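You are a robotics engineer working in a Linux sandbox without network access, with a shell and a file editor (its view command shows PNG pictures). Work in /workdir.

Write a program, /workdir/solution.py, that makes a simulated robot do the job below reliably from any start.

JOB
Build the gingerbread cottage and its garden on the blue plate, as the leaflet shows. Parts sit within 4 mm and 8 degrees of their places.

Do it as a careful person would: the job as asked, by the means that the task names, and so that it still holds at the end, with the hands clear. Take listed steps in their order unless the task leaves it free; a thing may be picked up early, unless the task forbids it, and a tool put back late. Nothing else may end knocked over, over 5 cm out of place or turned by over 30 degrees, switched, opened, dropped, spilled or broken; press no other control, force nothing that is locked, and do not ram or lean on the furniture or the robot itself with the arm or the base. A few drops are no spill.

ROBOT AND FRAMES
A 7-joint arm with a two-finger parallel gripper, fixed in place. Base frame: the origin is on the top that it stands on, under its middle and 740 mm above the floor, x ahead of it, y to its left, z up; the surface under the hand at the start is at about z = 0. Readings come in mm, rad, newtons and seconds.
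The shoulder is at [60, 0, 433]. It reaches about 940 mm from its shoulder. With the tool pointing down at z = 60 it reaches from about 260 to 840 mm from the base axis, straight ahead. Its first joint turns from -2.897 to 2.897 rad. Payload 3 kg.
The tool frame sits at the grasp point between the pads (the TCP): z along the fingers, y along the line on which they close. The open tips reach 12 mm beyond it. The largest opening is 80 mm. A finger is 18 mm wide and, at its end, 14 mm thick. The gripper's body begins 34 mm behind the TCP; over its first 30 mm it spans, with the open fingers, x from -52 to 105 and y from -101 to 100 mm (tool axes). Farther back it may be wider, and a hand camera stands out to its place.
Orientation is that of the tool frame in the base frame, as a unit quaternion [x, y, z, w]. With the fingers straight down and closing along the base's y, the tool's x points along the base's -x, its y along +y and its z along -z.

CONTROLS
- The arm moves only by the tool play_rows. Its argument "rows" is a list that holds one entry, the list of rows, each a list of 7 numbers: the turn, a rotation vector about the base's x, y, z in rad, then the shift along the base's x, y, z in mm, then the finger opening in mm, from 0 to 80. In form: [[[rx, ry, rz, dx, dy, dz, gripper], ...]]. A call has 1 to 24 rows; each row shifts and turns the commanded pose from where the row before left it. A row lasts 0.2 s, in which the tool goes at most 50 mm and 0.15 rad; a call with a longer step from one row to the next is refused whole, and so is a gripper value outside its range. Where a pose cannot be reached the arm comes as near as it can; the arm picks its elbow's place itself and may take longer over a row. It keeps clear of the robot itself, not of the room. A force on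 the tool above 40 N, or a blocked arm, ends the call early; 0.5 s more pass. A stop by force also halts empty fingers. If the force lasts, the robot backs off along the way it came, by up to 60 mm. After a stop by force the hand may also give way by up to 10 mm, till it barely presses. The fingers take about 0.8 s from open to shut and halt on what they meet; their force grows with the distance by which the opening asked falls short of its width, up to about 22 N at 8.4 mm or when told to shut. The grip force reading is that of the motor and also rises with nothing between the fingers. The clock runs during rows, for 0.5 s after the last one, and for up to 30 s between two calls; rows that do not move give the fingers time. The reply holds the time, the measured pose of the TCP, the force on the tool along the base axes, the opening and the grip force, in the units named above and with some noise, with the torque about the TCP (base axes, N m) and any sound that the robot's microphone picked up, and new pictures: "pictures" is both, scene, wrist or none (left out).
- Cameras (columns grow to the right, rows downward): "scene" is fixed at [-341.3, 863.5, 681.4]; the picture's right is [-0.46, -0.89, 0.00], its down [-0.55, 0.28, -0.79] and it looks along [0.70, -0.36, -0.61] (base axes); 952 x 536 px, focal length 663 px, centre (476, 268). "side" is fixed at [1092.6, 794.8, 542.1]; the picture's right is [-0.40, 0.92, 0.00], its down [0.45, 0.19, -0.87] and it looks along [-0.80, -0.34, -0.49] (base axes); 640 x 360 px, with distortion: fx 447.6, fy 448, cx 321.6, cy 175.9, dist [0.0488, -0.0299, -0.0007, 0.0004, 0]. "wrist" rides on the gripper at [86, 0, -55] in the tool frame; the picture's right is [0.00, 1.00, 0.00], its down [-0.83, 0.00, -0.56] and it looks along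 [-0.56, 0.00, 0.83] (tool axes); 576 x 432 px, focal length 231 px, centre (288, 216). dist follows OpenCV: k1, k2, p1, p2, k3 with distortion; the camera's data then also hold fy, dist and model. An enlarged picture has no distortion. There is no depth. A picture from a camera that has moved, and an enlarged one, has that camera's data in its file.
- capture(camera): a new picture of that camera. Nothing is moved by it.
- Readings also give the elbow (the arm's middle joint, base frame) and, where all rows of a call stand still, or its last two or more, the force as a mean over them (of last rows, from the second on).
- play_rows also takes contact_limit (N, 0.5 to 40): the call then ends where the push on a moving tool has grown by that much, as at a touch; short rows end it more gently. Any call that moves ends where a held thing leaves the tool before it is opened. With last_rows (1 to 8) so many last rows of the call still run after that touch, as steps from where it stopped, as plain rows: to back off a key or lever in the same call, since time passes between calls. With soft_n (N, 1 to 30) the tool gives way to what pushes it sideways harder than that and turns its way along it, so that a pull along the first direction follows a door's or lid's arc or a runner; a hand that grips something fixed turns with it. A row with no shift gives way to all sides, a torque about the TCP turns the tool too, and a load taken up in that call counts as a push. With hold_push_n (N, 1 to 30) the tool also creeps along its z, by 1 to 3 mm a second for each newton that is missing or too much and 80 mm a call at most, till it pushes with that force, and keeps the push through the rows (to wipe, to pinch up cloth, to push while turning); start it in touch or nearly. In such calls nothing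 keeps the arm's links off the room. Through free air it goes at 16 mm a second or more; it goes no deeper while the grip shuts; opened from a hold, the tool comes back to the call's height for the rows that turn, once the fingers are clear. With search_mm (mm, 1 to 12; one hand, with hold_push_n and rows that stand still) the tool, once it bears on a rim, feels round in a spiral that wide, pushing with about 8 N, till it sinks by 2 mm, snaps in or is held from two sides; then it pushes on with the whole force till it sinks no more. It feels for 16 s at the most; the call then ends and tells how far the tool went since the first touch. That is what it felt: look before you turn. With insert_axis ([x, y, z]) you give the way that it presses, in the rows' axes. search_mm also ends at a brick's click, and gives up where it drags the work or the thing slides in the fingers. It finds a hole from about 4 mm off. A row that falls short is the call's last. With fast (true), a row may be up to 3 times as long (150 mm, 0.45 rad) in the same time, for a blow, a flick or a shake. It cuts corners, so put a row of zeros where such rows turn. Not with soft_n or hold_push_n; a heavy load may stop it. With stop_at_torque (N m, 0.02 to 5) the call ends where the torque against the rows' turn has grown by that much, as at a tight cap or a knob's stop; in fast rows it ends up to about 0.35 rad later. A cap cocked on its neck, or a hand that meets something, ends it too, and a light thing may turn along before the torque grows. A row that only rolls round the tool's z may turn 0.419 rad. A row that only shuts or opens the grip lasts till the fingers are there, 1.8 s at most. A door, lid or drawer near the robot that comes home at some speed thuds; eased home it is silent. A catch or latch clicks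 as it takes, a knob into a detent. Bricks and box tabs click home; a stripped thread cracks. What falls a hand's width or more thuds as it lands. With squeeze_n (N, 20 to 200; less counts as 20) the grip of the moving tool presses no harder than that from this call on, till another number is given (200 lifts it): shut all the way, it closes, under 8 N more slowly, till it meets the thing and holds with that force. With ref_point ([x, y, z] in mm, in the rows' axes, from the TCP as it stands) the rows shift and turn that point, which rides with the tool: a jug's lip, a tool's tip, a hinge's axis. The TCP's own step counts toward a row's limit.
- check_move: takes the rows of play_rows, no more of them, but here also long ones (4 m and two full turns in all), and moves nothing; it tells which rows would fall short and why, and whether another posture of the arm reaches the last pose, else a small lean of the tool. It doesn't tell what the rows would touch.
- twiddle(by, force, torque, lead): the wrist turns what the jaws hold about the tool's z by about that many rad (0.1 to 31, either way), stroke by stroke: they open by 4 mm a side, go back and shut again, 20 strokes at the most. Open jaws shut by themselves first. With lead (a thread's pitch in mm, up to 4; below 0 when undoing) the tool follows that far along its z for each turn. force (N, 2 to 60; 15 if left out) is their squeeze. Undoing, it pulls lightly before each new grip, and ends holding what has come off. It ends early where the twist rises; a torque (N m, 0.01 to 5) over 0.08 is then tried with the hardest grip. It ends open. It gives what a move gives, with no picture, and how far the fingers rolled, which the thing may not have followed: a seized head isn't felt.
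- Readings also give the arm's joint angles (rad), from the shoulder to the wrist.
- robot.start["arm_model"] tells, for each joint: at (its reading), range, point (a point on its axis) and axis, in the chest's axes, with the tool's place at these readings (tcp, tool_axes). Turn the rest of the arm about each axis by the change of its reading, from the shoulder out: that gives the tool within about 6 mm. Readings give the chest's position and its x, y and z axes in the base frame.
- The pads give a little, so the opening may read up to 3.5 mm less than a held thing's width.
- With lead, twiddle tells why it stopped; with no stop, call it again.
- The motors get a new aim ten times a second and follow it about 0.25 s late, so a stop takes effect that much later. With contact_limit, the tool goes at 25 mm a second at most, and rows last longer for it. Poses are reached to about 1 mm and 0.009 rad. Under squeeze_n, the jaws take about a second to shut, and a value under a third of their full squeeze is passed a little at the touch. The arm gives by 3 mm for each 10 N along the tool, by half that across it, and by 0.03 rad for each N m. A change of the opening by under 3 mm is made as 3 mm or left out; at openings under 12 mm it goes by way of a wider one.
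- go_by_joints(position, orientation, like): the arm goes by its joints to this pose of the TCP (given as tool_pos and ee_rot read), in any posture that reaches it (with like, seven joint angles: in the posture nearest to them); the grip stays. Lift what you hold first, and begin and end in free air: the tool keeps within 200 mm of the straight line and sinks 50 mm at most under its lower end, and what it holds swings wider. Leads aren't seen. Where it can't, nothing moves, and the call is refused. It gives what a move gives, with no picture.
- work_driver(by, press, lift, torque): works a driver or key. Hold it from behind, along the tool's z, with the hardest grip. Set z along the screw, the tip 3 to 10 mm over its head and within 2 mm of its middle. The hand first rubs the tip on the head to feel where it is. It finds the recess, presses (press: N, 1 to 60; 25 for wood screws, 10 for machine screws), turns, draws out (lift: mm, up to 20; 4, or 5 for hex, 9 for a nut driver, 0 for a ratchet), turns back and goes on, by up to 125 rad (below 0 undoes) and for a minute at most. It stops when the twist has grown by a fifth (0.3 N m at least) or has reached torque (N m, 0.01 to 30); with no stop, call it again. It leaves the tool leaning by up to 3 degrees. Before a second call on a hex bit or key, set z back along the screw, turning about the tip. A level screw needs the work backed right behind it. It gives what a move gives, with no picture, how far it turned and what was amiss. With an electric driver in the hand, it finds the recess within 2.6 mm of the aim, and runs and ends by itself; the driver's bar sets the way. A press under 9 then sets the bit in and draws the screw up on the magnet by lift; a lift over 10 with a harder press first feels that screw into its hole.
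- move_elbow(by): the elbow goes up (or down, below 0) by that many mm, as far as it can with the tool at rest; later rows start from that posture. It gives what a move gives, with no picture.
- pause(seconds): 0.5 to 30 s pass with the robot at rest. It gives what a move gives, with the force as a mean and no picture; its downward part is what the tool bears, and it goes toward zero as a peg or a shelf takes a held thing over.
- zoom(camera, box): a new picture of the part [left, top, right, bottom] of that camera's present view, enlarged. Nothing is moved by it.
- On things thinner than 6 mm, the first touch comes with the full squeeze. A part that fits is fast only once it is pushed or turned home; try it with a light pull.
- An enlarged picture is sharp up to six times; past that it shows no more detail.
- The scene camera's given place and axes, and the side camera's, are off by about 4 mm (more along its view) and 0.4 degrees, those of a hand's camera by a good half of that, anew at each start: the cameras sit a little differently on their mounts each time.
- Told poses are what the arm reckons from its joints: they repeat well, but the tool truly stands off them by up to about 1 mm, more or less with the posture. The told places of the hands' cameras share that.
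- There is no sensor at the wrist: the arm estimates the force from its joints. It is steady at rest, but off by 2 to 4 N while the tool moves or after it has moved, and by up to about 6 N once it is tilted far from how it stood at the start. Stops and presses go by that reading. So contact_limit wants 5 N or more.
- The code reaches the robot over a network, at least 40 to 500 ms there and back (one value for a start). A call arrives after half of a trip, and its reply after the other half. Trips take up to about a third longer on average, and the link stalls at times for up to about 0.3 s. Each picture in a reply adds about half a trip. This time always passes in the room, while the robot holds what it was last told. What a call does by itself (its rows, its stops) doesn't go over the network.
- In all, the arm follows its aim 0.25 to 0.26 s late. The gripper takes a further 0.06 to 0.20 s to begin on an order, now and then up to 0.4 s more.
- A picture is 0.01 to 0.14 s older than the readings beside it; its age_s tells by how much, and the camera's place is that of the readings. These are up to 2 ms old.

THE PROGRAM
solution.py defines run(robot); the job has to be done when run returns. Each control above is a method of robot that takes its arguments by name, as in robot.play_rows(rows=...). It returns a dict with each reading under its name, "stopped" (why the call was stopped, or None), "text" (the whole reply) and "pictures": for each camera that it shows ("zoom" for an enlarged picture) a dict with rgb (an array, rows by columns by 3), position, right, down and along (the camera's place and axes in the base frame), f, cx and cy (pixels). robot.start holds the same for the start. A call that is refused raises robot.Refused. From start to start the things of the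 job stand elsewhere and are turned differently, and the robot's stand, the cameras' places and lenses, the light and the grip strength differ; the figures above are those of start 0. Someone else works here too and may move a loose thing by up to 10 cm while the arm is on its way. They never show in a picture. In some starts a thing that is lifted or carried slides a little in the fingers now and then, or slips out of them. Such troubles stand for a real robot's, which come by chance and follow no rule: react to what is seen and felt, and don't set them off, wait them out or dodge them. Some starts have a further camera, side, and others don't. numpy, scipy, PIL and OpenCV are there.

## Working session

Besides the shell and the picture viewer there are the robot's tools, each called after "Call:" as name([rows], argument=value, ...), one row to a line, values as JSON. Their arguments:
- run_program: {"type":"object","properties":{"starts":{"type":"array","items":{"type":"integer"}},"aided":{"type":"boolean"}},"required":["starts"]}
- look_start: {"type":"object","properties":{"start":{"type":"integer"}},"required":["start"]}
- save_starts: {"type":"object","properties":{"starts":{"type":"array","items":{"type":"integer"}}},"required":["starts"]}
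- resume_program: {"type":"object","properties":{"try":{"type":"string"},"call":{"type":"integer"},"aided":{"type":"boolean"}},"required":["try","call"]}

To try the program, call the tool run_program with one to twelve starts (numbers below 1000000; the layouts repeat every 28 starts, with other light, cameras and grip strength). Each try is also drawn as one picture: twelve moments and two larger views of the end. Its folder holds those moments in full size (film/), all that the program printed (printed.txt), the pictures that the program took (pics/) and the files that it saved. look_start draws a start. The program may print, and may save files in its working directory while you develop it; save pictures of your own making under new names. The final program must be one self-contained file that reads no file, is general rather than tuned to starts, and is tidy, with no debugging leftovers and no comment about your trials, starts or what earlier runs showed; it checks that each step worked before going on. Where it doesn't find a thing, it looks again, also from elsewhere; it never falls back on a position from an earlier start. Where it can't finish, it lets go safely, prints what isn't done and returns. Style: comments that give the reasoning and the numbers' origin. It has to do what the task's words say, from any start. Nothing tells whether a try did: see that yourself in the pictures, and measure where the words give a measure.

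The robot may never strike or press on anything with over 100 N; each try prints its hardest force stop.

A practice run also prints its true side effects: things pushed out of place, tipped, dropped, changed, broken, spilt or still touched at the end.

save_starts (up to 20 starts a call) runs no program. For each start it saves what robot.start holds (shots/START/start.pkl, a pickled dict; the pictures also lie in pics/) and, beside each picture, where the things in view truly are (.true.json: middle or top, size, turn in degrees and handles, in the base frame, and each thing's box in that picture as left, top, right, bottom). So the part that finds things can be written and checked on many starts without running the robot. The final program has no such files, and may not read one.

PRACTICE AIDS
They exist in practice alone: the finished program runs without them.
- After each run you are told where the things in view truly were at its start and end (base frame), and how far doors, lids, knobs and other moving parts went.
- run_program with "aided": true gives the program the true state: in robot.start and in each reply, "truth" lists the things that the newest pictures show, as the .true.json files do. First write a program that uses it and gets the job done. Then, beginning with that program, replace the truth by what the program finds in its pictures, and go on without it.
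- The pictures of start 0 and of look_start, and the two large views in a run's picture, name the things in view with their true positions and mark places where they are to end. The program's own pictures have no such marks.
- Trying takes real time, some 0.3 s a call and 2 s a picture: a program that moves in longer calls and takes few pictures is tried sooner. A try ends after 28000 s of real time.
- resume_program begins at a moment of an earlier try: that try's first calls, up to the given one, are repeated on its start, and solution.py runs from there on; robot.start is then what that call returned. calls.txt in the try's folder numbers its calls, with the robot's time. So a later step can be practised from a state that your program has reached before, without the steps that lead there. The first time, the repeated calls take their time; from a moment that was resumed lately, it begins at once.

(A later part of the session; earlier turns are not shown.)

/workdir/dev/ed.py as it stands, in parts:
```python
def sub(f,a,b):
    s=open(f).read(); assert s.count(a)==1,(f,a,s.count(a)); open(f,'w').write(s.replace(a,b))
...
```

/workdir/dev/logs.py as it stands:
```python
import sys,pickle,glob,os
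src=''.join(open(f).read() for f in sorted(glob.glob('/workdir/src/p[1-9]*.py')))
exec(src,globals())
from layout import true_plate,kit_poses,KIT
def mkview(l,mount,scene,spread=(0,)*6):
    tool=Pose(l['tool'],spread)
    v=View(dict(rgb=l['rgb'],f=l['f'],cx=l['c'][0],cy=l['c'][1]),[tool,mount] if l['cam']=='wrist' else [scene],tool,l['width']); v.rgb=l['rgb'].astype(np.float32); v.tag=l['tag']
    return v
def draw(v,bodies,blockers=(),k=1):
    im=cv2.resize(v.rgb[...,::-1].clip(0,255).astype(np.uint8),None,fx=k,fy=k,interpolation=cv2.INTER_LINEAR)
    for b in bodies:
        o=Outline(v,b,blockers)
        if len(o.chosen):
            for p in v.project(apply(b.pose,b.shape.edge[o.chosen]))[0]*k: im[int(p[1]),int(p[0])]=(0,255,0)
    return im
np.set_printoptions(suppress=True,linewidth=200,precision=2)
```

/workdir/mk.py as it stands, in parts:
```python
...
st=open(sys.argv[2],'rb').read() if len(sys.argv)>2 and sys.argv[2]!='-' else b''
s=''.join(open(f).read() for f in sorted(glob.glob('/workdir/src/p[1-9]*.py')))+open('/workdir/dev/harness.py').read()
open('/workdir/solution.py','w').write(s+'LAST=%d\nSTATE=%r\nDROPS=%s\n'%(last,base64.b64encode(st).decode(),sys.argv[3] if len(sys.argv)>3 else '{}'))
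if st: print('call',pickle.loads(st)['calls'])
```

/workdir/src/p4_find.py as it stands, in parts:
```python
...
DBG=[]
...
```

```bash
cd /workdir; cat src/p4*.py
```

```text
# ---------------------------------------------------------------------------------------------
# Finding: a great many poses are rated by colours and edges, and the best few are measured.

# Hue in degrees, saturation and value, as ranges that hold in light and in shade.
COLOURS = {
    "blue": ((180, 280), (0.05, 0.6), (0.4, 1)),
    "white": ((-180, 180), (0, 0.35), (0.45, 1)),
    "cream": ((-180, 180), (0, 0.4), (0.45, 1)),
    "wood": ((24, 58), (0.2, 0.7), (0.4, 1)),
    "ginger": ((12, 31), (0.62, 1), (0.15, 0.97)),
    "window": ((-180, 180), (0, 1), (0.15, 1)),
    "brown": ((3, 28), (0.45, 1), (0.1, 0.62)),
    "fudge": ((14, 36), (0.25, 0.85), (0.45, 1)),
    "orange": ((16, 55), (0.58, 1), (0.5, 1)),
    "red": ((-12, 12), (0.4, 1), (0.3, 1)),
    "pink": ((-50, 0), (0.08, 0.7), (0.25, 1)),
    "green": ((65, 150), (0.25, 1), (0.15, 1)),
}
# Turned by this many degrees, a standing thing looks the same.
PERIODS = {"plate": 360, "rack": 180, "gable": 180, "roof panel": 180, "wall": 180, "chimney": 90,
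           "ridge": 180, "tree": 180, "door": 180, "cap": 0, "stem": 0, "gumdrop": 0, "post": 0}
BISCUITS = ("gable", "roof panel", "wall", "tree", "door")
EDGE_POINTS, SKIN_POINTS = 32, 12  # with which a pose is rated in each view


def spread_over(alike, count):
    """So many indices, with a larger share for the items that few others are like."""
    weights = np.cumsum(alike.sum(1).clip(1) ** -0.7)
    return np.searchsorted(weights, (np.arange(count) + 0.5) / count * weights[-1])


@functools.lru_cache(maxsize=None)
def aspect(shape, azimuth, elevation):
    """Some edge points, their neighbours along the edges and skin points seen from this side.

    Short edges and small patches get more than their share: they fix a long thing's ends.
    """
    eye = shape.middle + apply(turn("z", azimuth) @ turn("y", -elevation), (600, 0, 0))
    edges = np.flatnonzero(shape.lines(eye) == 1)
    skin = np.flatnonzero((shape.normal * unit(eye - shape.skin)).sum(1) > 0.2)
    edges, skin = (some[::len(some) // 300 + 1] for some in (edges, skin))
    edges = edges[~shape.hides(shape.edge[edges], eye)]
    skin = skin[~shape.hides(shape.skin[skin], eye)]
    across = unit(np.cross(shape.tangent[edges], eye - shape.middle))
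    edges = edges[spread_over(np.abs(across @ across.T) > 0.9, EDGE_POINTS)]
    skin = skin[spread_over(shape.skin_colour[skin] == shape.skin_colour[skin, None], SKIN_POINTS)]
    points = [shape.edge[edges], shape.edge[edges] + shape.tangent[edges], shape.skin[skin]]
    return (np.vstack(points).astype(np.float32),
            [list(COLOURS).index(colour) for colour in shape.skin_colour[skin]])


class Clues:
    """A view's maps of colours, of edges, and of the depth of the things known to be in it."""

    def __init__(self, view):
        self.view, self.back = view, inv(product(view.camera))
        hsv = cv2.cvtColor(view.rgb / 255, cv2.COLOR_RGB2HSV)
        self.likeness = np.ones((len(COLOURS), *hsv.shape[:2]), np.float32)
        for likeness, ranges in zip(self.likeness, COLOURS.values()):
            for channel, ((low, high), fade) in enumerate(zip(ranges, (8, 0.12, 0.1))):
                off = hsv[..., channel] - (low + high) / 2
                off = np.abs(off if channel else wrap(off)) - (high - low) / 2
                likeness *= np.clip(1 - off / fade, 0, 1)
        # An edge is a vector at twice its angle. Blurred, clutter cancels and lines remain.
        dx, dy = (cv2.Sobel(view.rgb, cv2.CV_32F, *order) / 4 for order in ((1, 0), (0, 1)))
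        power = (dx * dx + dy * dy).sum(2) + 1e-3
        contrast = power / (view.rgb.max(2) / 128 + 0.15)
        self.strength = contrast / (contrast + 25 ** 2)
        self.edges = (np.dstack([(dy * dy - dx * dx).sum(2), -2 * (dx * dy).sum(2)])
                      * (self.strength / power)[..., None])
        self.cover = np.full(hsv.shape[:2], np.inf, np.float32)
        for body in view.hand:
            self.block(body)

    def block(self, body, discount=0):
        """Enters a body's depth, less 1 mm and 1 px wider, so that it is not found once more.

        Where it shows its own colour, that may also count less for things in front of it.
        """
        view, shape = self.view, body.shape
        faces = np.split(shape.planes @ inv(self.back @ body.pose), shape.starts[1:])
        for colour, solid, planes in zip(shape.colours, shape.solids, faces):
            pixels, depth = view.project(apply(body.pose, solid))
            low, high = np.clip([pixels.min(0) - 2, pixels.max(0) + 3], 0, view.size).astype(int)
            planes = planes[planes[:, 3] > 0]  # a ray enters at the last plane that faces it
            if depth.min() > 1 and (high > low).all() and len(planes):
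                mask = np.zeros((high - low)[::-1], np.uint8)
                cv2.fillConvexPoly(mask, cv2.convexHull((pixels - low).astype(np.int32)), 1)
                spots = cv2.dilate(mask, None).T.nonzero() + low[:, None]
                rays = np.c_[(spots.T - view.centre) / view.f, np.ones(spots.shape[1])]
                entry = (planes[:, 3] / np.maximum(-rays @ planes[:, :3].T, 1e-6)).max(1)
                x, y = spots
                self.cover[y, x] = np.minimum(self.cover[y, x], entry.clip(0, depth.max()) - 1)
                if discount and colour in COLOURS and colour not in ("blue", "wood"):  # not boards
                    own = self.likeness[list(COLOURS).index(colour), y, x]
                    self.likeness[:, y, x] *= 1 - discount * own

    def blurred(self, image, millimetres, depths):
        spread = millimetres * self.view.f / max(np.median(depths), 50)
        return cv2.GaussianBlur(image, (0, 0), np.clip(spread, 0.5, 12))

    def locate(self, local):
        """For points in the camera's frame: their pixels, those as indices, and if they show."""
        depth = np.maximum(local[..., 2], 1)
        pixels = local[..., :2] * (self.view.f / depth)[..., None] + np.float32(self.view.centre)
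        column, line = (np.clip(pixels[..., k], 0, self.view.size[k] - 1) for k in (0, 1))
        index = line.astype(np.int32), column.astype(np.int32)
        shown = (column == pixels[..., 0]) & (line == pixels[..., 1]) & (depth < self.cover[index])
        return pixels, index, shown


def agreement(edges, directions):
    """From -1 to 1, how clearly the edges found in a picture run in these directions."""
    dx, dy = directions[..., 0], directions[..., 1]
    return ((edges[..., 0] * (dx * dx - dy * dy) + edges[..., 1] * 2 * dx * dy)
            / (dx * dx + dy * dy + 1e-6))


def orientations(period, step=15):
    """Rotations about this far apart, of which none looks like another."""
    angles = [(azimuth, tilt, spin) for tilt in np.arange(0, 181, step)
              for azimuth in np.arange(0, 360, step / (np.sin(np.radians(tilt)) + 1e-9))
              for spin in np.arange(0, max(period, 1), step)]
    return Rotation.from_euler("ZYZ", angles, degrees=True).as_matrix()


def search_step(kind):
    return np.clip(SHAPES[kind].radius / 15, 3, 10)


def grid(centre, half_size, step):
    """Places on the level of a pose, over a rectangle about it."""
    points = np.mgrid[-half_size[0]:half_size[0]:step, -half_size[1]:half_size[1]:step, :1]
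    return apply(centre, points.reshape(3, -1).T)


def cloud(bodies):
    return np.vstack([apply(body.pose, np.vstack([body.shape.edge, body.shape.skin[::2]]))
                      for body in bodies])


class Relief:
    """A map of the height of the bodies, each widened by a margin, out to 1200 from the base."""

    CELL, CELLS = 4, 600

    def __init__(self, bodies, floor, margin):
        points, size = cloud(bodies), 2 * round(margin / self.CELL) + 1
        heights = np.full((self.CELLS, self.CELLS), floor, np.float32)
        np.maximum.at(heights, self.cells(points), points[:, 2])
        self.heights = cv2.dilate(heights, cv2.getStructuringElement(cv2.MORPH_ELLIPSE, (size, size)))

    def cells(self, points):
        return tuple((points[:, :2] / self.CELL + self.CELLS / 2).clip(0, self.CELLS - 1).astype(int).T)

    def under(self, points):
        return self.heights[self.cells(points)]


class Survey:
    """Searches a set of views for things among those that are known."""

    def __init__(self, views, floor, known):
        self.views, self.floor, self.known = views, floor, []
        self.clues = [Clues(view) for view in views]
        self.random = np.random.default_rng(0)
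        for body in known:
            self.add(body)

    def add(self, body):
        self.known.append(body)
        for clues in self.clues:
            clues.block(body, 0.7)

    def ground(self, places):
        """The height of the mat, or of the plate or a rack where that lies on it."""
        heights = np.full(len(places), self.floor, float)
        for body in self.known:
            if body.shape in (PLATE, RACK):
                board = body.shape.solids[0]
                inside = (np.abs(apply(inv(body.pose), places)) < board.max(0))[:, :2].all(1)
                heights[inside] += np.ptp(board[:, 2])
        return heights

    def promise(self, shape, cores):
        """Inside a thing there are its colours, with edges nearby. Rates sets of such points."""
        shares = np.float32([np.mean(shape.skin_colour == colour) for colour in COLOURS])
        thickness = np.ptp(shape.corners[:, :2], axis=0).min()
        total, count = np.zeros(len(cores)), np.full(len(cores), cores.shape[1] / 6)
        for clues in self.clues:
            local = apply(clues.back, cores)
            _, index, shown = clues.locate(local)
            if shown.any():
                depths = local[shown][:, 2]
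                colour = sum(np.minimum(clues.blurred(likeness, 2 + thickness / 6, depths), share)
                             for likeness, share in zip(clues.likeness, shares) if share)
                edges = np.minimum(clues.blurred(clues.strength, 2 + shape.radius / 5, depths), 0.15)
                total += (np.sqrt(colour * edges)[index] * shown).sum(1)
                count += shown.sum(1)
        return total / count

    def rate(self, shape, poses, blur):
        """The poses' agreement with the views: in edges within blur mm, and in colours."""
        sums = np.zeros((4, len(poses)))
        for clues in self.clues:
            local = (clues.back @ poses).astype(np.float32)
            middles = local[:, :3, :3] @ np.float32(shape.middle) + local[:, :3, 3]
            near = (np.abs(clues.locate(middles)[0] - clues.view.size / 2) < clues.view.size * 0.6).all(1)
            if not near.any():
                continue
            turns, places = local[near, :3, :3], local[near, None, :3, 3]
            eye = unit(-(places @ turns)[:, 0] - shape.middle)
            sides = np.degrees([np.arctan2(eye[:, 1], eye[:, 0]), np.arcsin(eye[:, 2].clip(-1, 1))])
            sides, which = np.unique(np.round((1, 1j) @ sides / 12) * 12, return_inverse=True)
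            points, colours = map(np.array, zip(*[aspect(shape, s.real, s.imag) for s in sides]))
            pixels, index, shown = clues.locate(points[which] @ turns.transpose(0, 2, 1) + places)
            edge, skin = np.s_[:, :EDGE_POINTS], np.s_[:, -SKIN_POINTS:]
            blurred = clues.blurred(clues.edges, blur, middles[near, 2])
            along = agreement(blurred[index[0][edge], index[1][edge]],
                              pixels[:, EDGE_POINTS:-SKIN_POINTS] - pixels[edge])
            likeness = clues.likeness[colours[which], index[0][skin], index[1][skin]]
            sums[:, near] += [(along * shown[edge]).sum(1), shown[edge].sum(1),
                              (likeness * shown[skin]).sum(1), shown[skin].sum(1)]
        # Half a view's worth of misses is added, so that little evidence rates low.
        return sums[0] / (sums[1] + EDGE_POINTS / 2), sums[2] / (sums[3] + SKIN_POINTS / 2)

    def refine(self, shape, frames, tail, size, count):
        """Breeds the best few out of trial frames that lie about size (six numbers) apart.

        The shape's pose is a frame times the tail.
        """
        step, size = max(size[:3]), np.array(size)
        extent = np.ptp(shape.corners, axis=0) * (bool(size[5]), bool(size[5]), 1)
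        marks = tail @ np.c_[shape.middle + np.diag(extent / 2), np.ones(3)].T
        brood = 4 * np.count_nonzero(size) ** 2 + 4
        for keep, part in ((12, 1), (4, 0.6), (2, 0.4), (1, 0.2), (1, 0)):
            edges, colours = np.hstack([self.rate(shape, some @ tail, max(0.6 * step * part, 0.8))
                                        for some in np.array_split(frames, len(frames) // 50000 + 1)])
            frames, best = frames[np.argsort(-edges * colours)[:20000]], []
            traits = np.c_[(frames @ marks).reshape(-1, 12), (frames @ tail)[:, :3, 2] * step]
            while len(frames) and len(best) < keep * count:
                best.append(frames[0])
                apart = np.abs(traits - traits[0]).max(1) > 1.6 * step
                frames, traits = frames[apart], traits[apart]
            changes = self.random.standard_t(2, (len(best) * brood, 6)) * size * part * 0.4
            changes[::brood] = 0
            frames = np.repeat(best, brood, 0) @ untwist(changes)
        return best

    def standing(self, kind, places, lift, count):
        """Likely poses of things that stand at these places, lift over the ground."""
        shape, period = SHAPES[kind], PERIODS[kind]
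        low, high = shape.corners[:, 2].min(), shape.corners[:, 2].max()
        places = np.c_[places[:, :2], self.ground(places) + lift - low]
        cores = places[:, None] + np.outer(low + (high - low) * np.array([0.4, 0.65, 0.9]), (0, 0, 1))
        yaws = np.array([turn("z", yaw)[:3, :3] for yaw in np.arange(0, max(period, 1), 7.5)])
        places = places[np.argsort(-self.promise(shape, cores))[:48000 // len(yaws)]]
        frames = frame(np.tile(yaws, (len(places), 1, 1)), np.repeat(places, len(yaws), 0))
        step = search_step(kind)
        return self.refine(shape, frames, np.eye(4), (step, step, 0, 0, 0, min(period, 7.5)), count)

    def fallen(self, kind, places, count):
        """Likely poses of things that lie or lean anyhow, on the ground or on what is known."""
        shape, step, turns = SHAPES[kind], search_step(kind), orientations(PERIODS[kind])
        tops = Relief(self.known, self.floor, shape.radius).under(places)
        middles = np.vstack([np.c_[places[:, :2], np.full(len(places), z)][z < tops + shape.radius]
                             for z in np.arange(self.floor + 4, self.floor + TALLEST + 20, step)])
        middles = middles[np.argsort(-self.promise(shape, middles[:, None]))[:1500]]
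        # A thing's lowest corner is neither in the floor nor in the air.
        feet = middles[:, 2:] + (turns[:, 2] @ (shape.corners - shape.middle).T).min(1)
        tops = Relief(self.known, self.floor, shape.radius / 2).under(middles)[:, None]
        where, how = np.nonzero((feet > self.floor - step) & (feet < tops + step))
        frames, tail = frame(turns[how[:250000]], middles[where[:250000]]), shift(*-shape.middle)
        size = (step, step, step, 12, 12, min(PERIODS[kind], 12))
        return [best @ tail for best in self.refine(shape, frames, tail, size, count)]

    def fits_in(self, part):
        """Whether the part stays out of the table, 8 under the mat's top, and of all known things."""
        inside = (part.shape.skin - 2 * part.shape.normal)[::len(part.shape.skin) // 300 + 1]
        return (apply(part.pose, part.shape.corners)[:, 2].min() > self.floor - 10
                and all((body.shape.distances(apply(inv(body.pose) @ part.pose, inside)).min(1)
                         < 0).mean() < 0.05 for body in self.known))

    def merit(self, part, match):
        """How well a measured part agrees with the views, or 0 where it is mistaken."""
        (edges,), (colours,) = self.rate(part.shape, part.pose[None], 0.8)
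        return match * edges * colours if match > 0.5 and edges > 0.22 and colours > 0.4 else 0

    def examine(self, kind, pose, tilt=0):
        """Measures a proposal, which may also tilt by some degrees. Returns merit and part."""
        part = Part(kind, Pose(pose, (3, 3, 0.5 + tilt, tilt, tilt, min(PERIODS[kind], 3))))
        sights = [(view, part) for view in self.views]
        others = [body for body in self.known if norm((body.pose - pose)[:3, 3]) > 8]
        if kind == "rack":  # a fit can catch on the wrong edges of its many rails
            hunt(sights, part.chain[0], 10, others)
        match = adjust(sights, part.chain, (2.5, 2, 1.5, 1.2, 1), others)
        return self.merit(part, match), part

    def find(self, kind, count, centre, half_size, anyhow=False):
        """Up to count things of this kind that were not known yet: standing, or anyhow."""
        # A biscuit may stand in a rack or on the mat, so it is first sought half way between.
        lift = RACK_THICKNESS / 2 * (kind in BISCUITS)
        places = grid(centre, half_size, search_step(kind))
        rated = [self.examine(kind, shift(0, 0, z) @ pose)
                 for pose in self.standing(kind, places, lift, count + 3) for z in {-lift, lift}]
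        if anyhow:  # with its greater freedom, such a fit has to be clearly the better one
            fits = [self.examine(kind, pose, 4) for pose in self.fallen(kind, places, count + 5)]
            rated += [(0.9 * merit, part) for merit, part in fits]
        found = []
        for merit, part in sorted(rated, key=lambda pair: -pair[0]):
            if merit > 0 and len(found) < count and self.fits_in(part):
                found.append(part)
                self.add(part)
        if 0 < len(found) < count:  # the others may have been half hidden by these
            found += self.find(kind, count - len(found), centre, half_size, anyhow)
        return found

    def settle(self, part):
        """The part, refitted at the right height if it stands in or beside a rack."""
        rise = self.ground(part.pose[None, :3, 3])[0] - part.pose[2, 3]
        if part.kind in BISCUITS and part.pose[2, 2] > 0.999 and 2 < abs(rise) < RACK_THICKNESS + 2:
            return self.examine(part.kind, shift(0, 0, rise) @ part.pose)[1]
        return part


def sifter(views, part, blockers):
    """A function that rates many poses near the part's present one by its edges and colours."""
    shape, sights = part.shape, []
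    for view in views:
        clues, eye = Clues(view), apply(inv(part.pose), view.eye)
        for body in blockers:
            clues.block(body)
        edges = np.flatnonzero(shape.lines(eye))
        edges = edges[~shape.hides(shape.edge[edges], eye)]
        edges = edges[spread_over(shape.direction[edges] == shape.direction[edges, None], 100)]
        skin = np.flatnonzero((shape.normal * unit(eye - shape.skin)).sum(1) > 0.2)
        skin = skin[::len(skin) // 30 + 1]
        points = [shape.edge[edges], shape.edge[edges] + shape.tangent[edges], shape.skin[skin]]
        colours = [list(COLOURS).index(colour) for colour in shape.skin_colour[skin]]
        blurred = clues.blurred(clues.edges, 0.7 + view.slack.spread[0] / 2, norm(eye))
        sights.append((clues, np.float32(np.vstack(points)), colours, blurred))

    def rate(poses):
        scores = np.zeros(len(poses))
        for clues, points, colours, blurred in sights:
            local = (clues.back @ poses).astype(np.float32)
            pixels, (lines, columns), shown = clues.locate(
                points @ local[:, :3, :3].transpose(0, 2, 1) + local[:, None, :3, 3])
            along = agreement(blurred[lines[:, :100], columns[:, :100]],
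                              pixels[:, 100:200] - pixels[:, :100])
            unlike = 1 - clues.likeness[colours, lines[:, 200:], columns[:, 200:]]
            scores += (((np.sqrt(along.clip(0)) - 0.2) * shown[:, :100]).mean(1)
                       - (unlike * shown[:, 200:]).mean(1) / 2)
        return scores

    return rate


DBG=[]
def measure(views, part, link, reach, blockers, inertia=0):
    """Measures one link of a part's chain. Returns the share of the part's edges that match.

    Unless they match very well, the link's whole reach (six numbers) is searched for a pose
    that is clearly better. With inertia, even a nearby pose has to score that much higher.
    """
    sights, blockers = [(view, part) for view in views], [b for b in blockers if b is not part]
    links, first, spread = [link] + [view.slack for view in views], link.value, link.spread
    place = part.chain.index(link)
    head, tail = product(part.chain[:place]) @ first, product(part.chain[place + 1:])

    def fit(start, freedom=1):
        """Returns a score, which is about 20 for a large part in full view, and the results."""
        link.value = start
        link.loosen(*spread * freedom)
        for view in views:
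            view.slack.value = view.slack.guess
        match = adjust(sights, links, blockers=blockers)
        weights, hits = tally(outlines(sights, blockers))
        return weights @ (hits - 0.3), match, [each.value for each in links]

    best = fit(first)
    if inertia:
        still = fit(first, 0.01); DBG[:]=[still[:2],best[:2],twist(inv(first)@best[2][0])]
        best = best if best[0] > still[0] + inertia else still
    if best[1] < 0.85:
        rate, random = sifter(views, part, blockers), np.random.default_rng(0)
        trials = random.uniform(-1, 1, (10000, 6)) * reach
        for size in (0.06, 0):
            trials = trials[np.argsort(-rate(head @ untwist(trials) @ tail))[:200]]
            trials = np.repeat(trials, 15, 0) + random.normal(0, size, (3000, 6)) * reach
        rivals = []
        while len(trials) and len(rivals) < 4:
            rivals.append(fit(first @ untwist(trials[0])))
            trials = trials[(np.abs(trials - trials[0]) > (3, 3, 3, 5, 5, 5)).any(1)]
        rival = max(rivals, key=lambda result: result[0]); DBG.extend([rival[:2],twist(inv(first)@rival[2][0])])
        best = rival if rival[0] > max(best[0], 0) + 6 and rival[1] > 0.72 else best
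    link.spread = spread
    for each, value in zip(links, best[2]):
        each.value = value
    return best[1]
```

```bash
cd /workdir; sed -n 1,290p src/p6*.py
```

```text
# ---------------------------------------------------------------------------------------------
# Keeping track of the things on the table.

MAT_TOP = 8            # over the table, which the task puts at about z = 0
MAT_Y, MAT_HALF = -15, (440, 190)  # the mat in the plate's frame, with 10 to spare
LEAFLET_TOP = 285      # the leaflet stands behind the mat, and only the high views pass it
SEATED = (3.2, 6.5)    # the task's 4 mm and 8 degrees, less the error of measuring them


class Trouble(Exception):
    """Something did not go as it should."""


def loose_part(kind, pose):
    """A part whose first link has level axes, so that its height and tilt can be held fast."""
    if not PERIODS[kind] and pose[2, 2] < 0.9:  # a round part is spun till its x is level
        pose = pose @ turn("z", heading(pose[2]) + 90)
    level = shift(*apply(pose, SHAPES[kind].middle))
    return Part(kind, Pose(level), Pose(inv(level) @ pose))


class Table:
    """Knows where the plate and the parts are, and moves the arm among them."""

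    def __init__(self, robot):
        self.arm = Arm(robot)
        self.stand, self.plate = Body(STAND), Part("plate", Pose(np.eye(4)))
        self.loose, self.built = [], {}  # built parts are kept under their steps

    @property
    def things(self):
        return [self.stand, self.plate, *self.loose, *self.built.values()]

    @property
    def floor(self):
        return self.plate.pose[2, 3] - PLATE_THICKNESS

    def base(self, step):
        return next((part for part in self.built.values() if part.kind == step.base), self.plate)

    def room(self, without=None):
        bodies = [thing for thing in self.things if thing is not without]
        return Room(self.arm, bodies + [Body(LEAFLET, *self.plate.chain)], self.floor)

    def missing(self, kind):
        needed = 2 if kind == "rack" else sum(step.kind == kind for step in STEPS)
        return needed - sum(part.kind == kind for part in self.things[2:])

    def raised(self, pose):
        """This pose, or one over it at which the hand and the wrist pass over any part."""
        points = apply(pose, np.vstack([HAND.corners, box((-9, 9), (-55, 55), [12])]))
        lowest = min(*points[:, 2], self.arm.wrist(pose, self.arm.high_elbow(pose))[2] - 100)
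        return shift(0, 0, max(0, self.plate.pose[2, 3] + TALLEST + 15 - lowest)) @ pose

    def go(self, *waypoints, **options):
        arm = self.arm
        if arm.away(waypoints[-1]) > 0.3 and arm.move(*waypoints, **options):
            raise Trouble(arm.stopped)
        if arm.away(waypoints[-1]) > 4:
            raise Trouble("the arm fell short")

    def go_home(self):
        """Goes up and over the plate, and sorts the arm out if it has wound itself up."""
        arm, middle = self.arm, self.plate.pose[:3, 3]
        # At this yaw the last joint is in the middle of its range.
        home = shift(*middle[:2], HOME_HEIGHT) @ turn("z", arm.bearing(middle) + 45) @ DOWN
        if arm.away(home) > 4 and arm.move(self.raised(arm.pose), home):
            raise Trouble(arm.stopped)
        if arm.away(home) > 4 or np.abs(arm.angles[[2, 4]]).max() > 0.6:
            if arm.away(self.raised(arm.pose)) > 10:
                raise Trouble("the arm cannot rise")
            arm.untwine(home)

    def find_plate(self):
        """Seeks the plate from high up, all round the robot, and confirms it from over it."""
        arm = self.arm
        self.go(at_height(arm.pose, max(arm.pose[2, 3], LEAFLET_TOP + 95)))
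        first, places = arm.pose, grid(np.eye(4), (900, 900), search_step("plate"))
        for swing in (0, 35, -35, -90, 90):
            if swing:
                arm.move(shift(*arm.shoulder) @ turn("z", swing) @ shift(*-arm.shoulder) @ first)
            survey = Survey([arm.look("scene"), arm.look("wrist")], MAT_TOP, [self.stand])
            for rough in survey.standing("plate", places, 0, 2):
                middle, corners = rough[:3, 3], apply(rough, PLATE.corners)
                above = viewpoint(middle, arm.bearing(middle) - 60, LEAFLET_TOP + 115)
                if not arm.reaches(above) or arm.move(above):
                    continue
                scene = arm.look("scene", corners, 40)
                survey = Survey([arm.look("wrist", corners, 50)], MAT_TOP, [])
                for plate in survey.find("plate", 1, rough, (60, 60)):
                    self.plate.chain[0].value = plate.pose
                    if self.calibrate() > 0.7:
                        sights = [(scene, self.plate)]
                        hunt(sights, arm.scene, 25)
                        adjust(sights, [arm.scene], (5, 4, 3, 2, 2, 1.5, 1, 1))
                        return
        raise Trouble("the plate was not found")

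    def calibrate(self):
        """Fits the plate and the wrist camera to views from several sides and of the fingers."""
        arm, plate = self.arm, self.plate
        middle, corners = plate.pose[:3, 3], apply(plate.pose, PLATE.corners)
        views = []
        for yaw, *station in [(-60, 230, 0.5, 0), (-60, 200, -0.1, 25), (30, 200, 0.1, 0),
                              (120, 230, 0.9, -20), (170, 230, 0.2, 0)]:
            arm.move(viewpoint(middle, arm.bearing(middle) + yaw, *station))
            views.append(arm.look("wrist", corners, 0))
        sights = [(view, plate) for view in views]
        links = [plate.chain[0].loosen(5, 5, 3, 0.1, 0.1, 2), arm.mount]
        links += [view.tool for view in views]
        # The camera can be off by a rail's width, so each view first finds its match on its own.
        for view in views:
            hunt([(view, plate)], view.tool.loosen(4, 4, 4, 0, 0, 0.8), 14)
        adjust(sights, links, (2, 1.5, 1))
        for view in views:
            view.tool.spread = np.array([0.3, 0.3, 0.3, 0.02, 0.02, 0.02])
        adjust(sights, links, (1.5, 3, 2, 1.5))
        # The plate alone cannot tell how far along the tool the camera sits; the fingers can.
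        fingers = []
        for opening, sides in ((80, [(40, 55), (-55, -40)]), (30, [(-30, 30)])):
            arm.grip(opening)
            for side in sides:
                view = arm.look("wrist", apply(arm.pose, box((-9, 9), side, (-8, 12))), 6)
                fingers += [(view, finger) for finger in view.fingers]
        spread, arm.mount.spread = arm.mount.spread, np.array([1.0, 2, 3, 0, 0, 0])
        hunt(fingers, arm.mount, 5)
        adjust(fingers, [arm.mount], (1.5, 1, 1))
        arm.mount.spread = spread
        match = adjust(sights + fingers, links, (3, 2, 1.5, 1, 1, 0.7))
        # From now on the plate may seem to move only by the arm's own error.
        plate.chain[0].loosen(1, 1, 0.5, 0.05, 0.05, 0.3)
        return match

    def follow_plate(self):
        """Seeks the plate about its last place, and tells whether someone has moved it."""
        link, views = self.plate.chain[0], [self.arm.look("wrist"), self.arm.look("scene")]
        for plate in Survey(views, self.floor, []).find("plate", 1, link.value, (120, 120)):
            if norm(twist(inv(link.value) @ plate.pose)) > 5:
                link.value = link.guess = plate.pose
                return True
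        return False

    def views_of(self, centre, half_size, yaws):
        """Views of an area from the wrist at these yaws off the arm's bearing, and the scene's."""
        arm, middle, views = self.arm, centre[:3, 3], []
        area = apply(centre, box(*np.outer(half_size, (-1, 1)), (0, 40)))
        self.go(self.raised(arm.pose))
        for yaw in yaws:
            poses = [viewpoint(middle, arm.bearing(middle) + yaw, 320, slant)
                     for slant in (0.45, 0.1, 0.8)]
            pose = next((pose for pose in poses if arm.reaches(pose)), None)
            if pose is not None and not arm.move(pose):
                views.append(arm.look("wrist", area, 0))
        return views + [arm.look("scene", area, 30)]

    def file(self, kind, pose):
        """Notes a measured part as built if it sits in an open seat, and else as loose."""
        pose = max((pose @ flip for flip in flips(kind)), key=lambda alike: alike[2, 2])
        for step in STEPS:
            base = self.base(step)
            if step.kind == kind and step not in self.built and base.kind == step.base:
                on_base = inv(base.pose) @ pose
                if np.less(misfit(kind, inv(step.seat) @ on_base), SEATED).all():
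                    self.built[step] = Part(kind, *base.chain, Pose(on_base))
                    return
        self.loose.append(loose_part(kind, pose))

    def forget(self, part):
        self.loose = [other for other in self.loose if other is not part]
        self.built = {step: other for step, other in self.built.items() if other is not part}

    def remeasure(self, part, views):
        """Measures a known part. One that stands loose can only have moved on the level."""
        spin = 3 * bool(PERIODS[part.kind] or part.pose[2, 2] < 0.9)
        if part in self.loose:
            tilt = 0.2 if part.pose[2, 2] > 0.99 else 2
            link = part.chain[0].loosen(4, 4, 0.3 + tilt / 2, tilt, tilt, spin)
            reach = (8, 8, 0, 0, 0, 2 * spin)
        else:  # in its slot a part can lean by 10 degrees
            link, reach = part.chain[-1].loosen(1.5, 1.5, 1.5, 2, 2, spin), (5, 5, 8, 11, 11, spin)
        return measure(views, part, link, reach, self.things)

    def review(self, views):
        """Files anew the parts that these views show well, and forgets those that have gone."""
        # Each view may be off by the arm's own error.
        links = [view.slack.loosen(0.5, 0.5, 0, 0, 0, 0) for view in views] + self.plate.chain
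        if adjust([(view, self.plate) for view in views], links, blockers=self.things) < 0.45:
            self.follow_plate()
        for part in self.things[2:]:
            lines = outlines([(view, part) for view in views], self.things)
            if sum(len(line.chosen) for line in lines) > 0.8 * len(part.shape.edge):
                match = self.remeasure(part, views)
                self.forget(part)
                if not match < 0.5:
                    self.file(part.kind, part.pose)

    def seek(self, views, centre, half_size, anyhow):
        """Adds the missing parts that the views show, large ones first, and then the racks."""
        survey, found = Survey(views, self.floor, self.things), []
        for kind in sorted(GRIPS, key=lambda kind: -SHAPES[kind].radius) + ["rack"]:
            if self.missing(kind):
                found += survey.find(kind, self.missing(kind), centre, half_size,
                                     anyhow and kind != "rack")
        racks_known = sum(body.shape is RACK for body in survey.known) == 2
        for part in found:
            self.file(part.kind, (survey.settle(part) if racks_known else part).pose)

    def survey_mat(self, swing, anyhow):
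        """Looks at the mat's left, middle and right, each from three sides."""
        views, yaws = [], [swing + yaw for yaw in (60, 0, -60)]
        for x in (-280, 0, 280):
            views += self.views_of(self.plate.pose @ shift(x, -25, 0), (150, 165), yaws)
            yaws.reverse()
        self.seek(views, self.plate.pose @ shift(0, MAT_Y, 0), MAT_HALF, anyhow)
        # The parts stand far apart and at several heights, which fixes the scene camera well.
        sights = [(view, thing) for view in views for thing in self.things[1:]
                  if self.arm.scene in view.camera]
        adjust(sights, [self.arm.scene], (3, 2, 1.5, 1, 1), self.things)

    def survey_spot(self, place):
        """Checks what stands about a place, and seeks there whatever is missing."""
        self.go_home()
        centre = shift(*place[:2], self.floor)
        views = self.views_of(centre, (130, 130), (70, 10, -50))
        self.review(views[:-1])
        self.seek(views, centre, (150, 150), anyhow=True)

    def find_parts(self):
        """Surveys the mat, each time from other sides, till no part is missing."""
        for swing, anyhow in ((0, len(self.things) > 2), (25, True), (-25, True)):
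            if any(map(self.missing, GRIPS)):
                self.go_home()
                self.survey_mat(swing, anyhow)


# ---------------------------------------------------------------------------------------------
# Building.

class Plan(NamedTuple):
    cost: float
    part: Part
    grip: Grip
    grasp: np.ndarray  # the grip's pose, or its like on a part that looks the same when turned
    goal: Step
    route: list


class Load:
    """A held part: its grip, and its slide in the fingers since the grasp."""

    def __init__(self, kind, grip, slide):
        self.kind, self.grip = kind, grip
        self.slide = Pose(slide, (2, 0.3, 2, 1, 3, 1))  # the pads leave it free in their plane

    def part(self, tool):
        return Part(self.kind, tool, self.slide, Pose(inv(self.grip.swung())))

    @property
    def grasp(self):
        """The tool's pose in the part's frame."""
        return self.grip.swung() @ inv(self.slide.value)


class Builder(Table):
    def __init__(self, robot):
        super().__init__(robot)
        self.load, self.random = None, np.random.default_rng(0)
        self.trail = []   # the poses by which the hand came down among the things
        self.spot = None  # where the last thing was done
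        self.setbacks = 0  # since the last move that went through

    def holds(self):
        return self.load and self.arm.force > 0.5 and self.arm.width > self.load.grip.width - 3.5

    def go(self, *waypoints, **options):
        for _ in range(4):
            try:
                return super().go(*waypoints, **options)
            except Trouble as trouble:
                # A light grip can be taken for a lost one, and then the move goes on.
                if not ("left the tool" in str(trouble) and self.holds()):
                    raise
                waypoints = waypoints[np.argmin([self.arm.away(pose) for pose in waypoints]):]
        raise Trouble("the grip is unsure")

    def go_in(self, pose, speed):
        """Goes on among the things, ready to stop at a touch."""
        self.trail.append(self.arm.pose)
```

```bash
cd /workdir; sed -n 291,600p src/p6*.py; cat src/p7*.py
```

```text
        self.go(pose, speed=speed, contact_limit=10)

    def go_back(self):
        while self.trail:
            self.arm.move(self.trail.pop(), speed=15)

    # -- Choosing -------------------------------------------------------------------------------

    def rests(self, kind, turned, onward, room, near):
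        """Steps that put a part, so turned, on free spots near a place, for an onward grip."""
        rated, poses = [], releases(kind, turned)
        spots = self.random.uniform((-390, -165, 0, 0), (390, 135, 360, 300), (600, 4))
        for x, y, yaw, luck in spots:
            spot = shift(x, y, -PLATE_THICKNESS) @ turn("z", yaw)
            pose = self.plate.pose @ spot @ poses[0]
            if (350 < norm((pose[:3, 3] - self.arm.shoulder)[:2]) < 680  # the arm works freely there
                    and room.relief.under(apply(pose, SHAPES[kind].edge)).max() < self.floor + 1):
                rated.append((norm(pose[:3, 3] - near) + luck, spot))
        for _, spot in sorted(rated, key=lambda pair: pair[0])[:120]:
            part = Part(kind, *self.plate.chain, Pose(spot @ poses[0]))
            if any(cost < 12 for grip in onward for cost, _ in room.grasps(part, grip)):
                yield Step(kind, spot @ poses[0],
                           [[shift(0, 0, z) @ spot @ pose for z in (15, 0)] for pose in poses])

    def plans(self, part, goal, room, grasps):
        """The ways to take the part to the goal, best first. After setbacks chance has a say."""
        plans, base = [], self.base(goal).pose
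        for grip, picks in grasps:
            routes = room.routes(goal, base, grip.swung(), slack(part.kind, grip))
            for (pick_cost, grasp), (route_cost, route) in itertools.product(picks, routes):
                cost = (grip.cost + pick_cost + route_cost + self.random.random() * self.setbacks
                        + detour(part.pose @ grasp, base @ route[0] @ grip.pose))
                plans.append(Plan(cost, part, grip, grasp, goal, route))
        return sorted(plans, key=lambda plan: plan.cost)

    def options(self, part, step):
        """Plans that take the part to its seat, or else to a rest that brings it nearer."""
        room = self.room(without=part)
        grasps = [(grip, picks) for grip in GRIPS[part.kind] if (picks := room.grasps(part, grip))]
        plans = self.plans(part, step, room, [pair for pair in grasps if not pair[0].swing])
        yield from plans[:4] + plans[4::len(plans) // 10 + 1]
        for turned, onward in stances(part.kind):
            fit = [(grip, picks) for grip, picks in grasps if can_set(part.kind, turned, grip)]
            rests = self.rests(part.kind, turned, onward, room, part.pose[:3, 3]) if fit else []
            plans = (plan for rest in rests for plan in self.plans(part, rest, room, fit)[:2])
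            yield from sorted(itertools.islice(plans, 20), key=lambda plan: plan.cost)

    def delivery(self, goal, route, grasp):
        """The tool's main poses on the way down a route and away from it."""
        first, last = (self.base(goal).pose @ route[k] @ grasp for k in (0, -1))
        back = last @ shift(0, 0, -RETREAT)
        return shift(0, 0, 90) @ first, first, last, back, self.raised(back)

    def choose(self, step):
        """A part and a plan for it that the robot confirms it can carry out."""
        arm, parts = self.arm, [part for part in self.loose if part.kind == step.kind]
        # One that has fallen on the plate comes first, and else the one nearest to the robot.
        parts.sort(key=lambda part: norm((part.pose[:3, 3] - arm.shoulder)[:2])
                   * (np.abs((inv(self.plate.pose) @ part.pose)[:2, 3]) > PLATE_HALF).any())
        for part in parts:
            self.spot = apply(part.pose, part.shape.middle)
            for plan in self.options(part, step):
                pick = part.pose @ plan.grasp
                hover, way = pick @ shift(0, 0, -HOVER), lifting(part, plan.grip, pick)
                if arm.reaches(self.raised(hover), hover, pick, *way, shift(0, 0, 70) @ way[-1],
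                               *self.delivery(plan.goal, plan.route, plan.grip.swung())):
                    return plan
        raise Trouble("none can be reached" if parts else "none was found")

    def reroute(self, goal, room):
        """The best way to the goal for the part as it now sits in the fingers, or None."""
        load, base = self.load, self.base(goal).pose
        rated = room.routes(goal, base, load.grasp, slack(load.kind, load.grip))
        rated.sort(key=lambda pair: pair[0] + detour(self.arm.pose, base @ pair[1][0] @ load.grasp))
        return next((route for _, route in rated[:4]
                     if self.arm.reaches(*self.delivery(goal, route, load.grasp))), None)

    # -- Picking and placing --------------------------------------------------------------------

    def measure_loose(self, part):
        """Measures a loose part from where the hand is. Returns how well it matched."""
        return self.remeasure(part, [self.arm.look("wrist", apply(part.pose, part.shape.corners), 14)])

    def pick(self, part, grip, grasp):
        arm = self.arm
        arm.opening = grip.opening
        self.go(self.raised(part.pose @ grasp @ shift(0, 0, -HOVER)))
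        arm.raise_elbow()
        self.trail.append(arm.pose)
        self.go(part.pose @ grasp @ shift(0, 0, -HOVER))
        # The part is measured at each stage, as it can be moved till the last moment.
        for back, speed in ((25, 15), (0, 5), (None, 0)):
            if not self.measure_loose(part) > 0.5:
                self.forget(part)
                raise Trouble("it is not where it was")
            if speed:
                self.go_in(part.pose @ grasp @ shift(0, 0, -back), speed)
        # The pads centre and square the part; what is left is a slide in their plane.
        slide = twist(inv(arm.pose) @ part.pose @ grasp) * (bool(PERIODS[part.kind]), 0, 1, 0, 1, 0)
        if part.kind == "post":  # only the hard sweets bear the jaws' 20 N
            arm.grip(0, squeeze=20)
        else:
            arm.pinch(grip.width, 2.5 if part.kind in HEAVY and grip.width < 25 else 1.5)
        if arm.heard_crash or arm.force < 1 or not grip.width - 3.5 < arm.width < grip.width + 3:
            arm.grip(grip.opening)
            raise Trouble("the fingers did not close on it")
        self.forget(part)
        self.load, self.trail = Load(part.kind, grip, untwist(slide)), []
        self.go(*lifting(part, grip, arm.pose), speed=8)

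    def measure_site(self, goal, part=None):
        """Measures the goal's base, and the given or else the held part. Returns its match."""
        arm, base = self.arm, self.base(goal)
        corners = apply((part or self.load.part(Pose(arm.pose))).pose, SHAPES[goal.kind].corners)
        site = np.vstack([corners, apply(base.pose @ goal.seat, box((-30, 30), (-30, 30), [0]))])
        wide_view, close = arm.look("wrist", site, 25), arm.look("wrist", corners, 10)
        scene = arm.look("scene", site, 20)
        body = part or self.load.part(close.tool)
        links = [self.plate.chain[0], scene.slack.loosen(1.5, 1.5, 0, 0, 0, 0)]
        if base is not self.plate:
            links.append(base.chain[-1].loosen(0.5, 0.5, 0.3, 0.3, 0.2, 0.3))
        sights = [(view, thing) for view in (wide_view, scene) for thing in {self.plate, base}]
        self.site_match = adjust(sights, links, blockers=self.things + [body])
        if self.site_match < 0.45 and self.follow_plate():
            raise Trouble("the plate has been moved")
        scene.slack.loosen(*np.hypot(scene.slack.doubt[:2], 0.7), 0, 0, 0, 0)
        if part:
            return self.remeasure(part, [close, scene])
        # The grasp tells the part's place better than these views do, unless it has slid.
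        return measure([close, scene], body, self.load.slide, (12, 0, 26, 0, 24, 0), self.things, 3)

    def watch_load(self, goal, route):
        """Measures the load. If that has slid, the hand takes it back to where it should be."""
        arm, load, before = self.arm, self.load, self.load.grasp
        match = self.measure_site(goal)
        if not self.holds() or match < 0.4 and goal in STEPS:
            raise Trouble("it is not in the fingers as it was")
        if norm(twist(inv(before) @ load.grasp)) > 2:
            tools = [self.base(goal).pose @ pose @ load.grasp for pose in route]
            if self.room().cost(tools, slack(load.kind, load.grip)) == np.inf:
                raise Trouble("it has slid too far in the fingers")
            self.go(arm.pose @ inv(before) @ load.grasp, speed=10)
        return match

    def carry(self, end):
        """Takes the load to over a tool pose, low enough that a slip would do it little harm."""
        arm, load, room = self.arm, self.load, self.room()
        points = apply(inv(load.grasp), SHAPES[load.kind].edge)
        way = room.over([arm.pose] + arm.path(arm.pose, end, 20), points)
        # With the hand tilted, the arm soon drops its elbow, so then it goes a bit at a time.
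        stride = 6 if max(pose[2, 2] for pose in way) > -0.85 else len(way)
        for first in range(0, len(way), stride):
            self.go(*way[first:first + stride], speed=25)
            arm.raise_elbow()
        if room.forearm_gap(end, arm.elbow - arm.high_elbow(arm.pose)) < -10:
            raise Trouble("the elbow stays too low")

    def place(self, goal, route):
        """Takes the held part along the route, lets it go and measures where it is."""
        arm, load, base = self.arm, self.load, self.base(goal)
        self.carry(base.pose @ route[0] @ load.grasp)
        self.spot = (base.pose @ goal.seat)[:3, 3]
        for pose in route[:-1]:
            self.watch_load(goal, route)
            self.go_in(base.pose @ pose @ load.grasp, speed=10)
        match = self.watch_load(goal, route)
        entry, release = (base.pose @ pose @ load.grasp for pose in route[-2:])
        if norm((entry - arm.pose)[:2, 3]) > 1.5:
            self.go(entry)
        self.trail.append(entry)
        with contextlib.suppress(Trouble):  # it may well touch down a little early
            self.go(release, speed=2.5, contact_limit=10)
        # A pinched part that catches on something gives way in the fingers, which only shows.
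        upset = self.measure_site(goal) < min(match - 0.2, 0.6)
        short = (load.part(Pose(arm.pose)).pose - base.pose @ route[-1])[2, 3]
        if upset or short > 3.5:
            raise Trouble("it did not go in")
        self.let_go()
        self.go(arm.pose @ shift(0, 0, -RETREAT), speed=12)
        part = Part(load.kind, *base.chain, Pose(goal.seat))
        if self.measure_site(goal, part) < 0.5:
            raise Trouble("it is not where it was put")
        self.file(part.kind, part.pose)

    def let_go(self):
        self.arm.grip(slack(self.load.kind, self.load.grip))
        self.load, self.trail = None, []

    def put_aside(self):
        """Stands the held part on the mat, so that it can be taken anew."""
        kind, room = self.load.kind, self.room()
        pose = self.load.part(Pose(self.arm.pose)).pose
        for turned, onward in (*stances(kind), (pose, GRIPS[kind])):  # at worst as it is held
            for rest in itertools.islice(self.rests(kind, turned, onward, room, pose[:3, 3]), 25):
                route = self.reroute(rest, room)
                if route:
                    return self.place(rest, route)
        raise Trouble("there is no room for it")

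    def advance(self, step):
        """Takes a part to the step's seat, or to a rest on the way. Tells if all went smoothly."""
        self.go_home()
        _, part, grip, grasp, goal, route = self.choose(step)
        self.pick(part, grip, grasp)
        for attempt in range(3):
            try:
                self.place(goal, route)
                return attempt == 0
            except Trouble as trouble:
                if not self.holds():
                    raise
                self.report(step, trouble)
                self.go_back()
                route = self.reroute(goal, self.room())
                if not route:
                    break
        self.put_aside()
        return False

    def free_hand(self):
        """Comes back out from among the things, with nothing in the fingers."""
        if self.load and not self.holds():
            self.spot, self.load = self.arm.pose[:3, 3], None
            self.arm.grip(self.arm.opening + 8)
        self.go_back()
        if self.load:
            self.put_aside()

    def recover(self):
        """Frees the hand, and looks for whatever is no longer where it was thought to be."""
        self.free_hand()
        self.survey_spot(self.plate.pose[:3, 3] if self.spot is None else self.spot)
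        self.find_parts()

    def report(self, step, trouble):
        print(f"{step.kind}: {trouble}")

    def open_steps(self):
        return [step for step in STEPS if step not in self.built]

    def build(self):
        """Takes the first open step each time, so a part that has been upset is put right."""
        tries, troubled = collections.Counter(), False
        while self.open_steps() or troubled:
            step = (self.open_steps() or STEPS[-1:])[0]
            tries[step] += 1
            if self.arm.heard_crash:
                raise Trouble("a part was heard to break")
            if tries[step] > 14:
                raise Trouble(f"the {step.kind} cannot be put in its place")
            try:
                if troubled:
                    self.recover()
                else:
                    smooth = self.advance(step)
                    self.setbacks = 0
                    # The whole is checked after a hitch, before the roof covers it, and at the end.
                    if not smooth or step in self.built and self.open_steps() in (STEPS[4:], []):
                        self.survey_spot(self.plate.pose[:3, 3])
                troubled = False
            except (Trouble, self.arm.robot.Refused) as trouble:
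                self.report(step, trouble)
                troubled, self.setbacks = True, self.setbacks + 1

    def leave(self):
        """Ends with the hand empty and clear of everything."""
        try:
            self.free_hand()
        except Trouble:
            if self.holds():  # it is let go from just over whatever is under it
                points = apply(inv(self.load.grasp), SHAPES[self.load.kind].edge)
                self.arm.move(*self.room().over([at_height(self.arm.pose, 0)], points), speed=15)
                self.let_go()
        self.go_home()


def run(robot):
    builder = Builder(robot)
    for stages in ([builder.find_plate, builder.find_parts, builder.build], [builder.leave]):
        try:
            for stage in stages:
                stage()
        except (Trouble, robot.Refused) as trouble:
            print(f"Stopped: {trouble}")
    left = builder.open_steps()
    print("Not done: " + ", ".join(step.kind for step in left) if left else "All is built.")
```

```bash
cd /workdir; cat > mkfinal.py <<'E'
import glob,re
s=''.join(open(f).read() for f in sorted(glob.glob('/workdir/src/p[1-9]*.py')))
s=s.replace('DBG=[]\n','')
s=re.sub(r'; DBG.*','',s)
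assert 'DBG' not in s
open('/workdir/solution.py','w').write(s)
compile(s,'solution.py','exec')
print(len(s.split('\n')),'lines; long:',[i+1 for i,l in enumerate(s.split('\n')) if len(l)>100])
E
python3 mkfinal.py; cat dev/ed.py; cat dev/rec.py; cat dev/lg.sh; ls runs | tail -20; df -h . | tail -1
```

```text
2075 lines; long: [165, 259, 293, 545, 650, 939, 942, 985, 996, 1026, 1043, 1066, 1298, 1470, 1497, 1804, 1870]
def sub(f,a,b):
    s=open(f).read(); assert s.count(a)==1,(f,a,s.count(a)); open(f,'w').write(s.replace(a,b))
def between(f,a,b,new):
    s=open(f).read(); i=s.index(a); j=s.index(b,i) if b else len(s); open(f,'w').write(s[:i]+new+s[j:])
P1,P2,P3,P4,P5,P6=['/workdir/src/'+n for n in('p1_shapes.py','p2_fit.py','p3_arm.py','p4_find.py','p5_plan.py','p6_build.py')]
from logs import *
import time
def builder(st):
    b=Builder.__new__(Builder); b.arm=Arm.__new__(Arm); a=b.arm
    a.mount=Pose(st['mount']); a.scene=Pose(st['scene'],(4,4,8,.4,.4,.4)); a.shoulder=st['shoulder']; a.told_offset=st['off']; a.pose=st['pose']; a.width=st['width']; a.opening=st['opening']; a.aim=None
    a.lenses={k:dict(v,rgb=np.zeros(v['rgb'],np.uint8)) for k,v in st['lenses'].items()}
    a.elbow=st.get('elbow',a.high_elbow(a.pose)); a.reaches=lambda *w:True
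    b.stand=Body(STAND); b.plate=Part('plate',Pose(st['plate0'],(1,1,.5,.05,.05,.3))); b.plate.chain[0].value=st['plate']; b.loose=[loose_part(k,p) for k,p in st['loose']]; b.built={}
    for k,p in st['built']: b.built[STEPS[k]]=Part(STEPS[k].kind,*b.base(STEPS[k]).chain,Pose(p))
    b.load=None; b.random=np.random.default_rng(0); b.follow_plate=lambda:False
    if st['load']: k,g,v,gu=st['load']; b.load=Load(k,Grip(*g) if len(g)>3 else Grip(g[0],g[0]+14,*g[1:3]),gu); b.load.slide.value=v
    return b
def views_of(d,a):
    V=[]
    for p in d['pics']:
        p=dict(p,rgb=cv2.imdecode(p['rgb'],1)); wrist=p['rgb'].shape[1]/p['rgb'].shape[0]<1.5
        if wrist: a.pose=shift(*-a.told_offset)@camera_pose(p)@inv(MOUNT)
        tool=Pose(a.pose); V.append(View(p,[tool,a.mount] if wrist else [a.scene],tool,a.width,a.limbs())); V[-1].raw=p['rgb']
    return V
def rec(run,n):
    d=pickle.load(open(f'/workdir/runs/{run}/m{n:04d}.pkl','rb')); b=builder(d['st']); return d,b,views_of(d,b.arm)
def sheet(ims,n=3,size=(448,336),f='a.jpg'):
    ims=[cv2.resize(i,size,interpolation=cv2.INTER_AREA) for i in ims]; ims+=[ims[0]*0]*(-len(ims)%n)
    cv2.imwrite(f,np.vstack([np.hstack(ims[i:i+n]) for i in range(0,len(ims),n)]),[1,88])
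#!/bin/bash
# lg.sh run from to
sed -n "/$2/,/${3:-END}/p" runs/$1/log.txt | grep -v 'loose 0.[89]\|loose 1.0' | sed 's/plate \[[^]]*\] //; s/{[^}]*} //; s/ force \[.*//; s/  */ /g; s/stopped in row/row/; s/; the commanded.*//' | cut -c1-${4:-130}
044_start25
045_start25
046_start25
047_start25
048_start25
049_start25
050_start11
050_start7
051_start1
051_start11
051_start25
051_start3
052_start32
052_start39
052_start41
052_start44
052_start47
052_start52
053_start32
053_start47
/dev/vda        252G  8.1G   74G  10% /
```

Call:
run_program(starts=[13])

```text
start 13: the program ran to its end; ended at 1088 s after 881 calls; force stops 0; side effects: none; picture: runs/054_start13/film.png
truly, at the start (base frame, mm): cottage plate middle [303.0, 449.0, 28.0], turned -180.0 degrees; gingerbread gable middle [539.0, 405.0, 67.0], turned -180.0 degrees; gingerbread gable middle [539.0, 355.0, 67.0], turned -180.0 degrees; gingerbread wall middle [538.0, 505.0, 46.0], turned -180.0 degrees; gingerbread wall middle [538.0, 455.0, 46.0], turned -180.0 degrees; gingerbread roof panel middle [69.0, 404.0, 42.0], turned -180.0 degrees; gingerbread roof panel middle [69.0, 354.0, 42.0], turned -180.0 degrees; wafer ridge middle [303.0, 609.0, 23.0], turned -90.0 degrees; orange gumdrop middle [133.0, 584.0, 17.0], turned -180.0 degrees; orange gumdrop middle [78.0, 584.0, 17.0], turned -180.0 degrees; orange gumdrop middle [23.0, 584.0, 17.0], turned -180.0 degrees; biscuit door middle [68.0, 504.0, 39.0], turned -180.0 degrees; biscuit tree middle [102.0, 454.0, 53.0], turned -180.0 degrees; biscuit tree middle [34.0, 454.0, 53.0], turned -180.0 degrees; fudge chimney middle [-56.0, 363.0, 71.0], turned -180.0 degrees; peppermint post middle [643.0, 585.0, 28.0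], turned -180.0 degrees
truly, at the end (base frame, mm): cottage plate middle [303.0, 449.0, 28.0], turned -180.0 degrees; gingerbread gable middle [304.0, 477.0, 70.0], turned 180.0 degrees; gingerbread gable middle [304.0, 390.0, 70.0], turned 180.0 degrees; gingerbread wall middle [260.0, 434.0, 49.0], turned 90.0 degrees; gingerbread wall middle [347.0, 433.0, 49.0], turned 91.0 degrees; gingerbread roof panel middle [263.0, 433.0, 103.0], turned 90.0 degrees; gingerbread roof panel middle [345.0, 433.0, 103.0], turned 90.0 degrees; wafer ridge middle [304.0, 434.0, 127.0], turned 180.0 degrees; orange gumdrop middle [304.0, 470.0, 141.0], turned 180.0 degrees; orange gumdrop middle [304.0, 399.0, 141.0], turned -180.0 degrees; orange gumdrop middle [304.0, 435.0, 141.0], turned -180.0 degrees; biscuit door middle [304.0, 491.0, 42.0], turned -180.0 degrees; biscuit tree middle [404.0, 410.0, 56.0], turned -180.0 degrees; biscuit tree middle [203.0, 400.0, 56.0], turned -180.0 degrees; fudge chimney middle [273.0, 358.0, 79.0], turned -180.0 degrees; peppermint post middle [228.0, 542.0, 36.0], turned 168.0 degrees
All is built.
```

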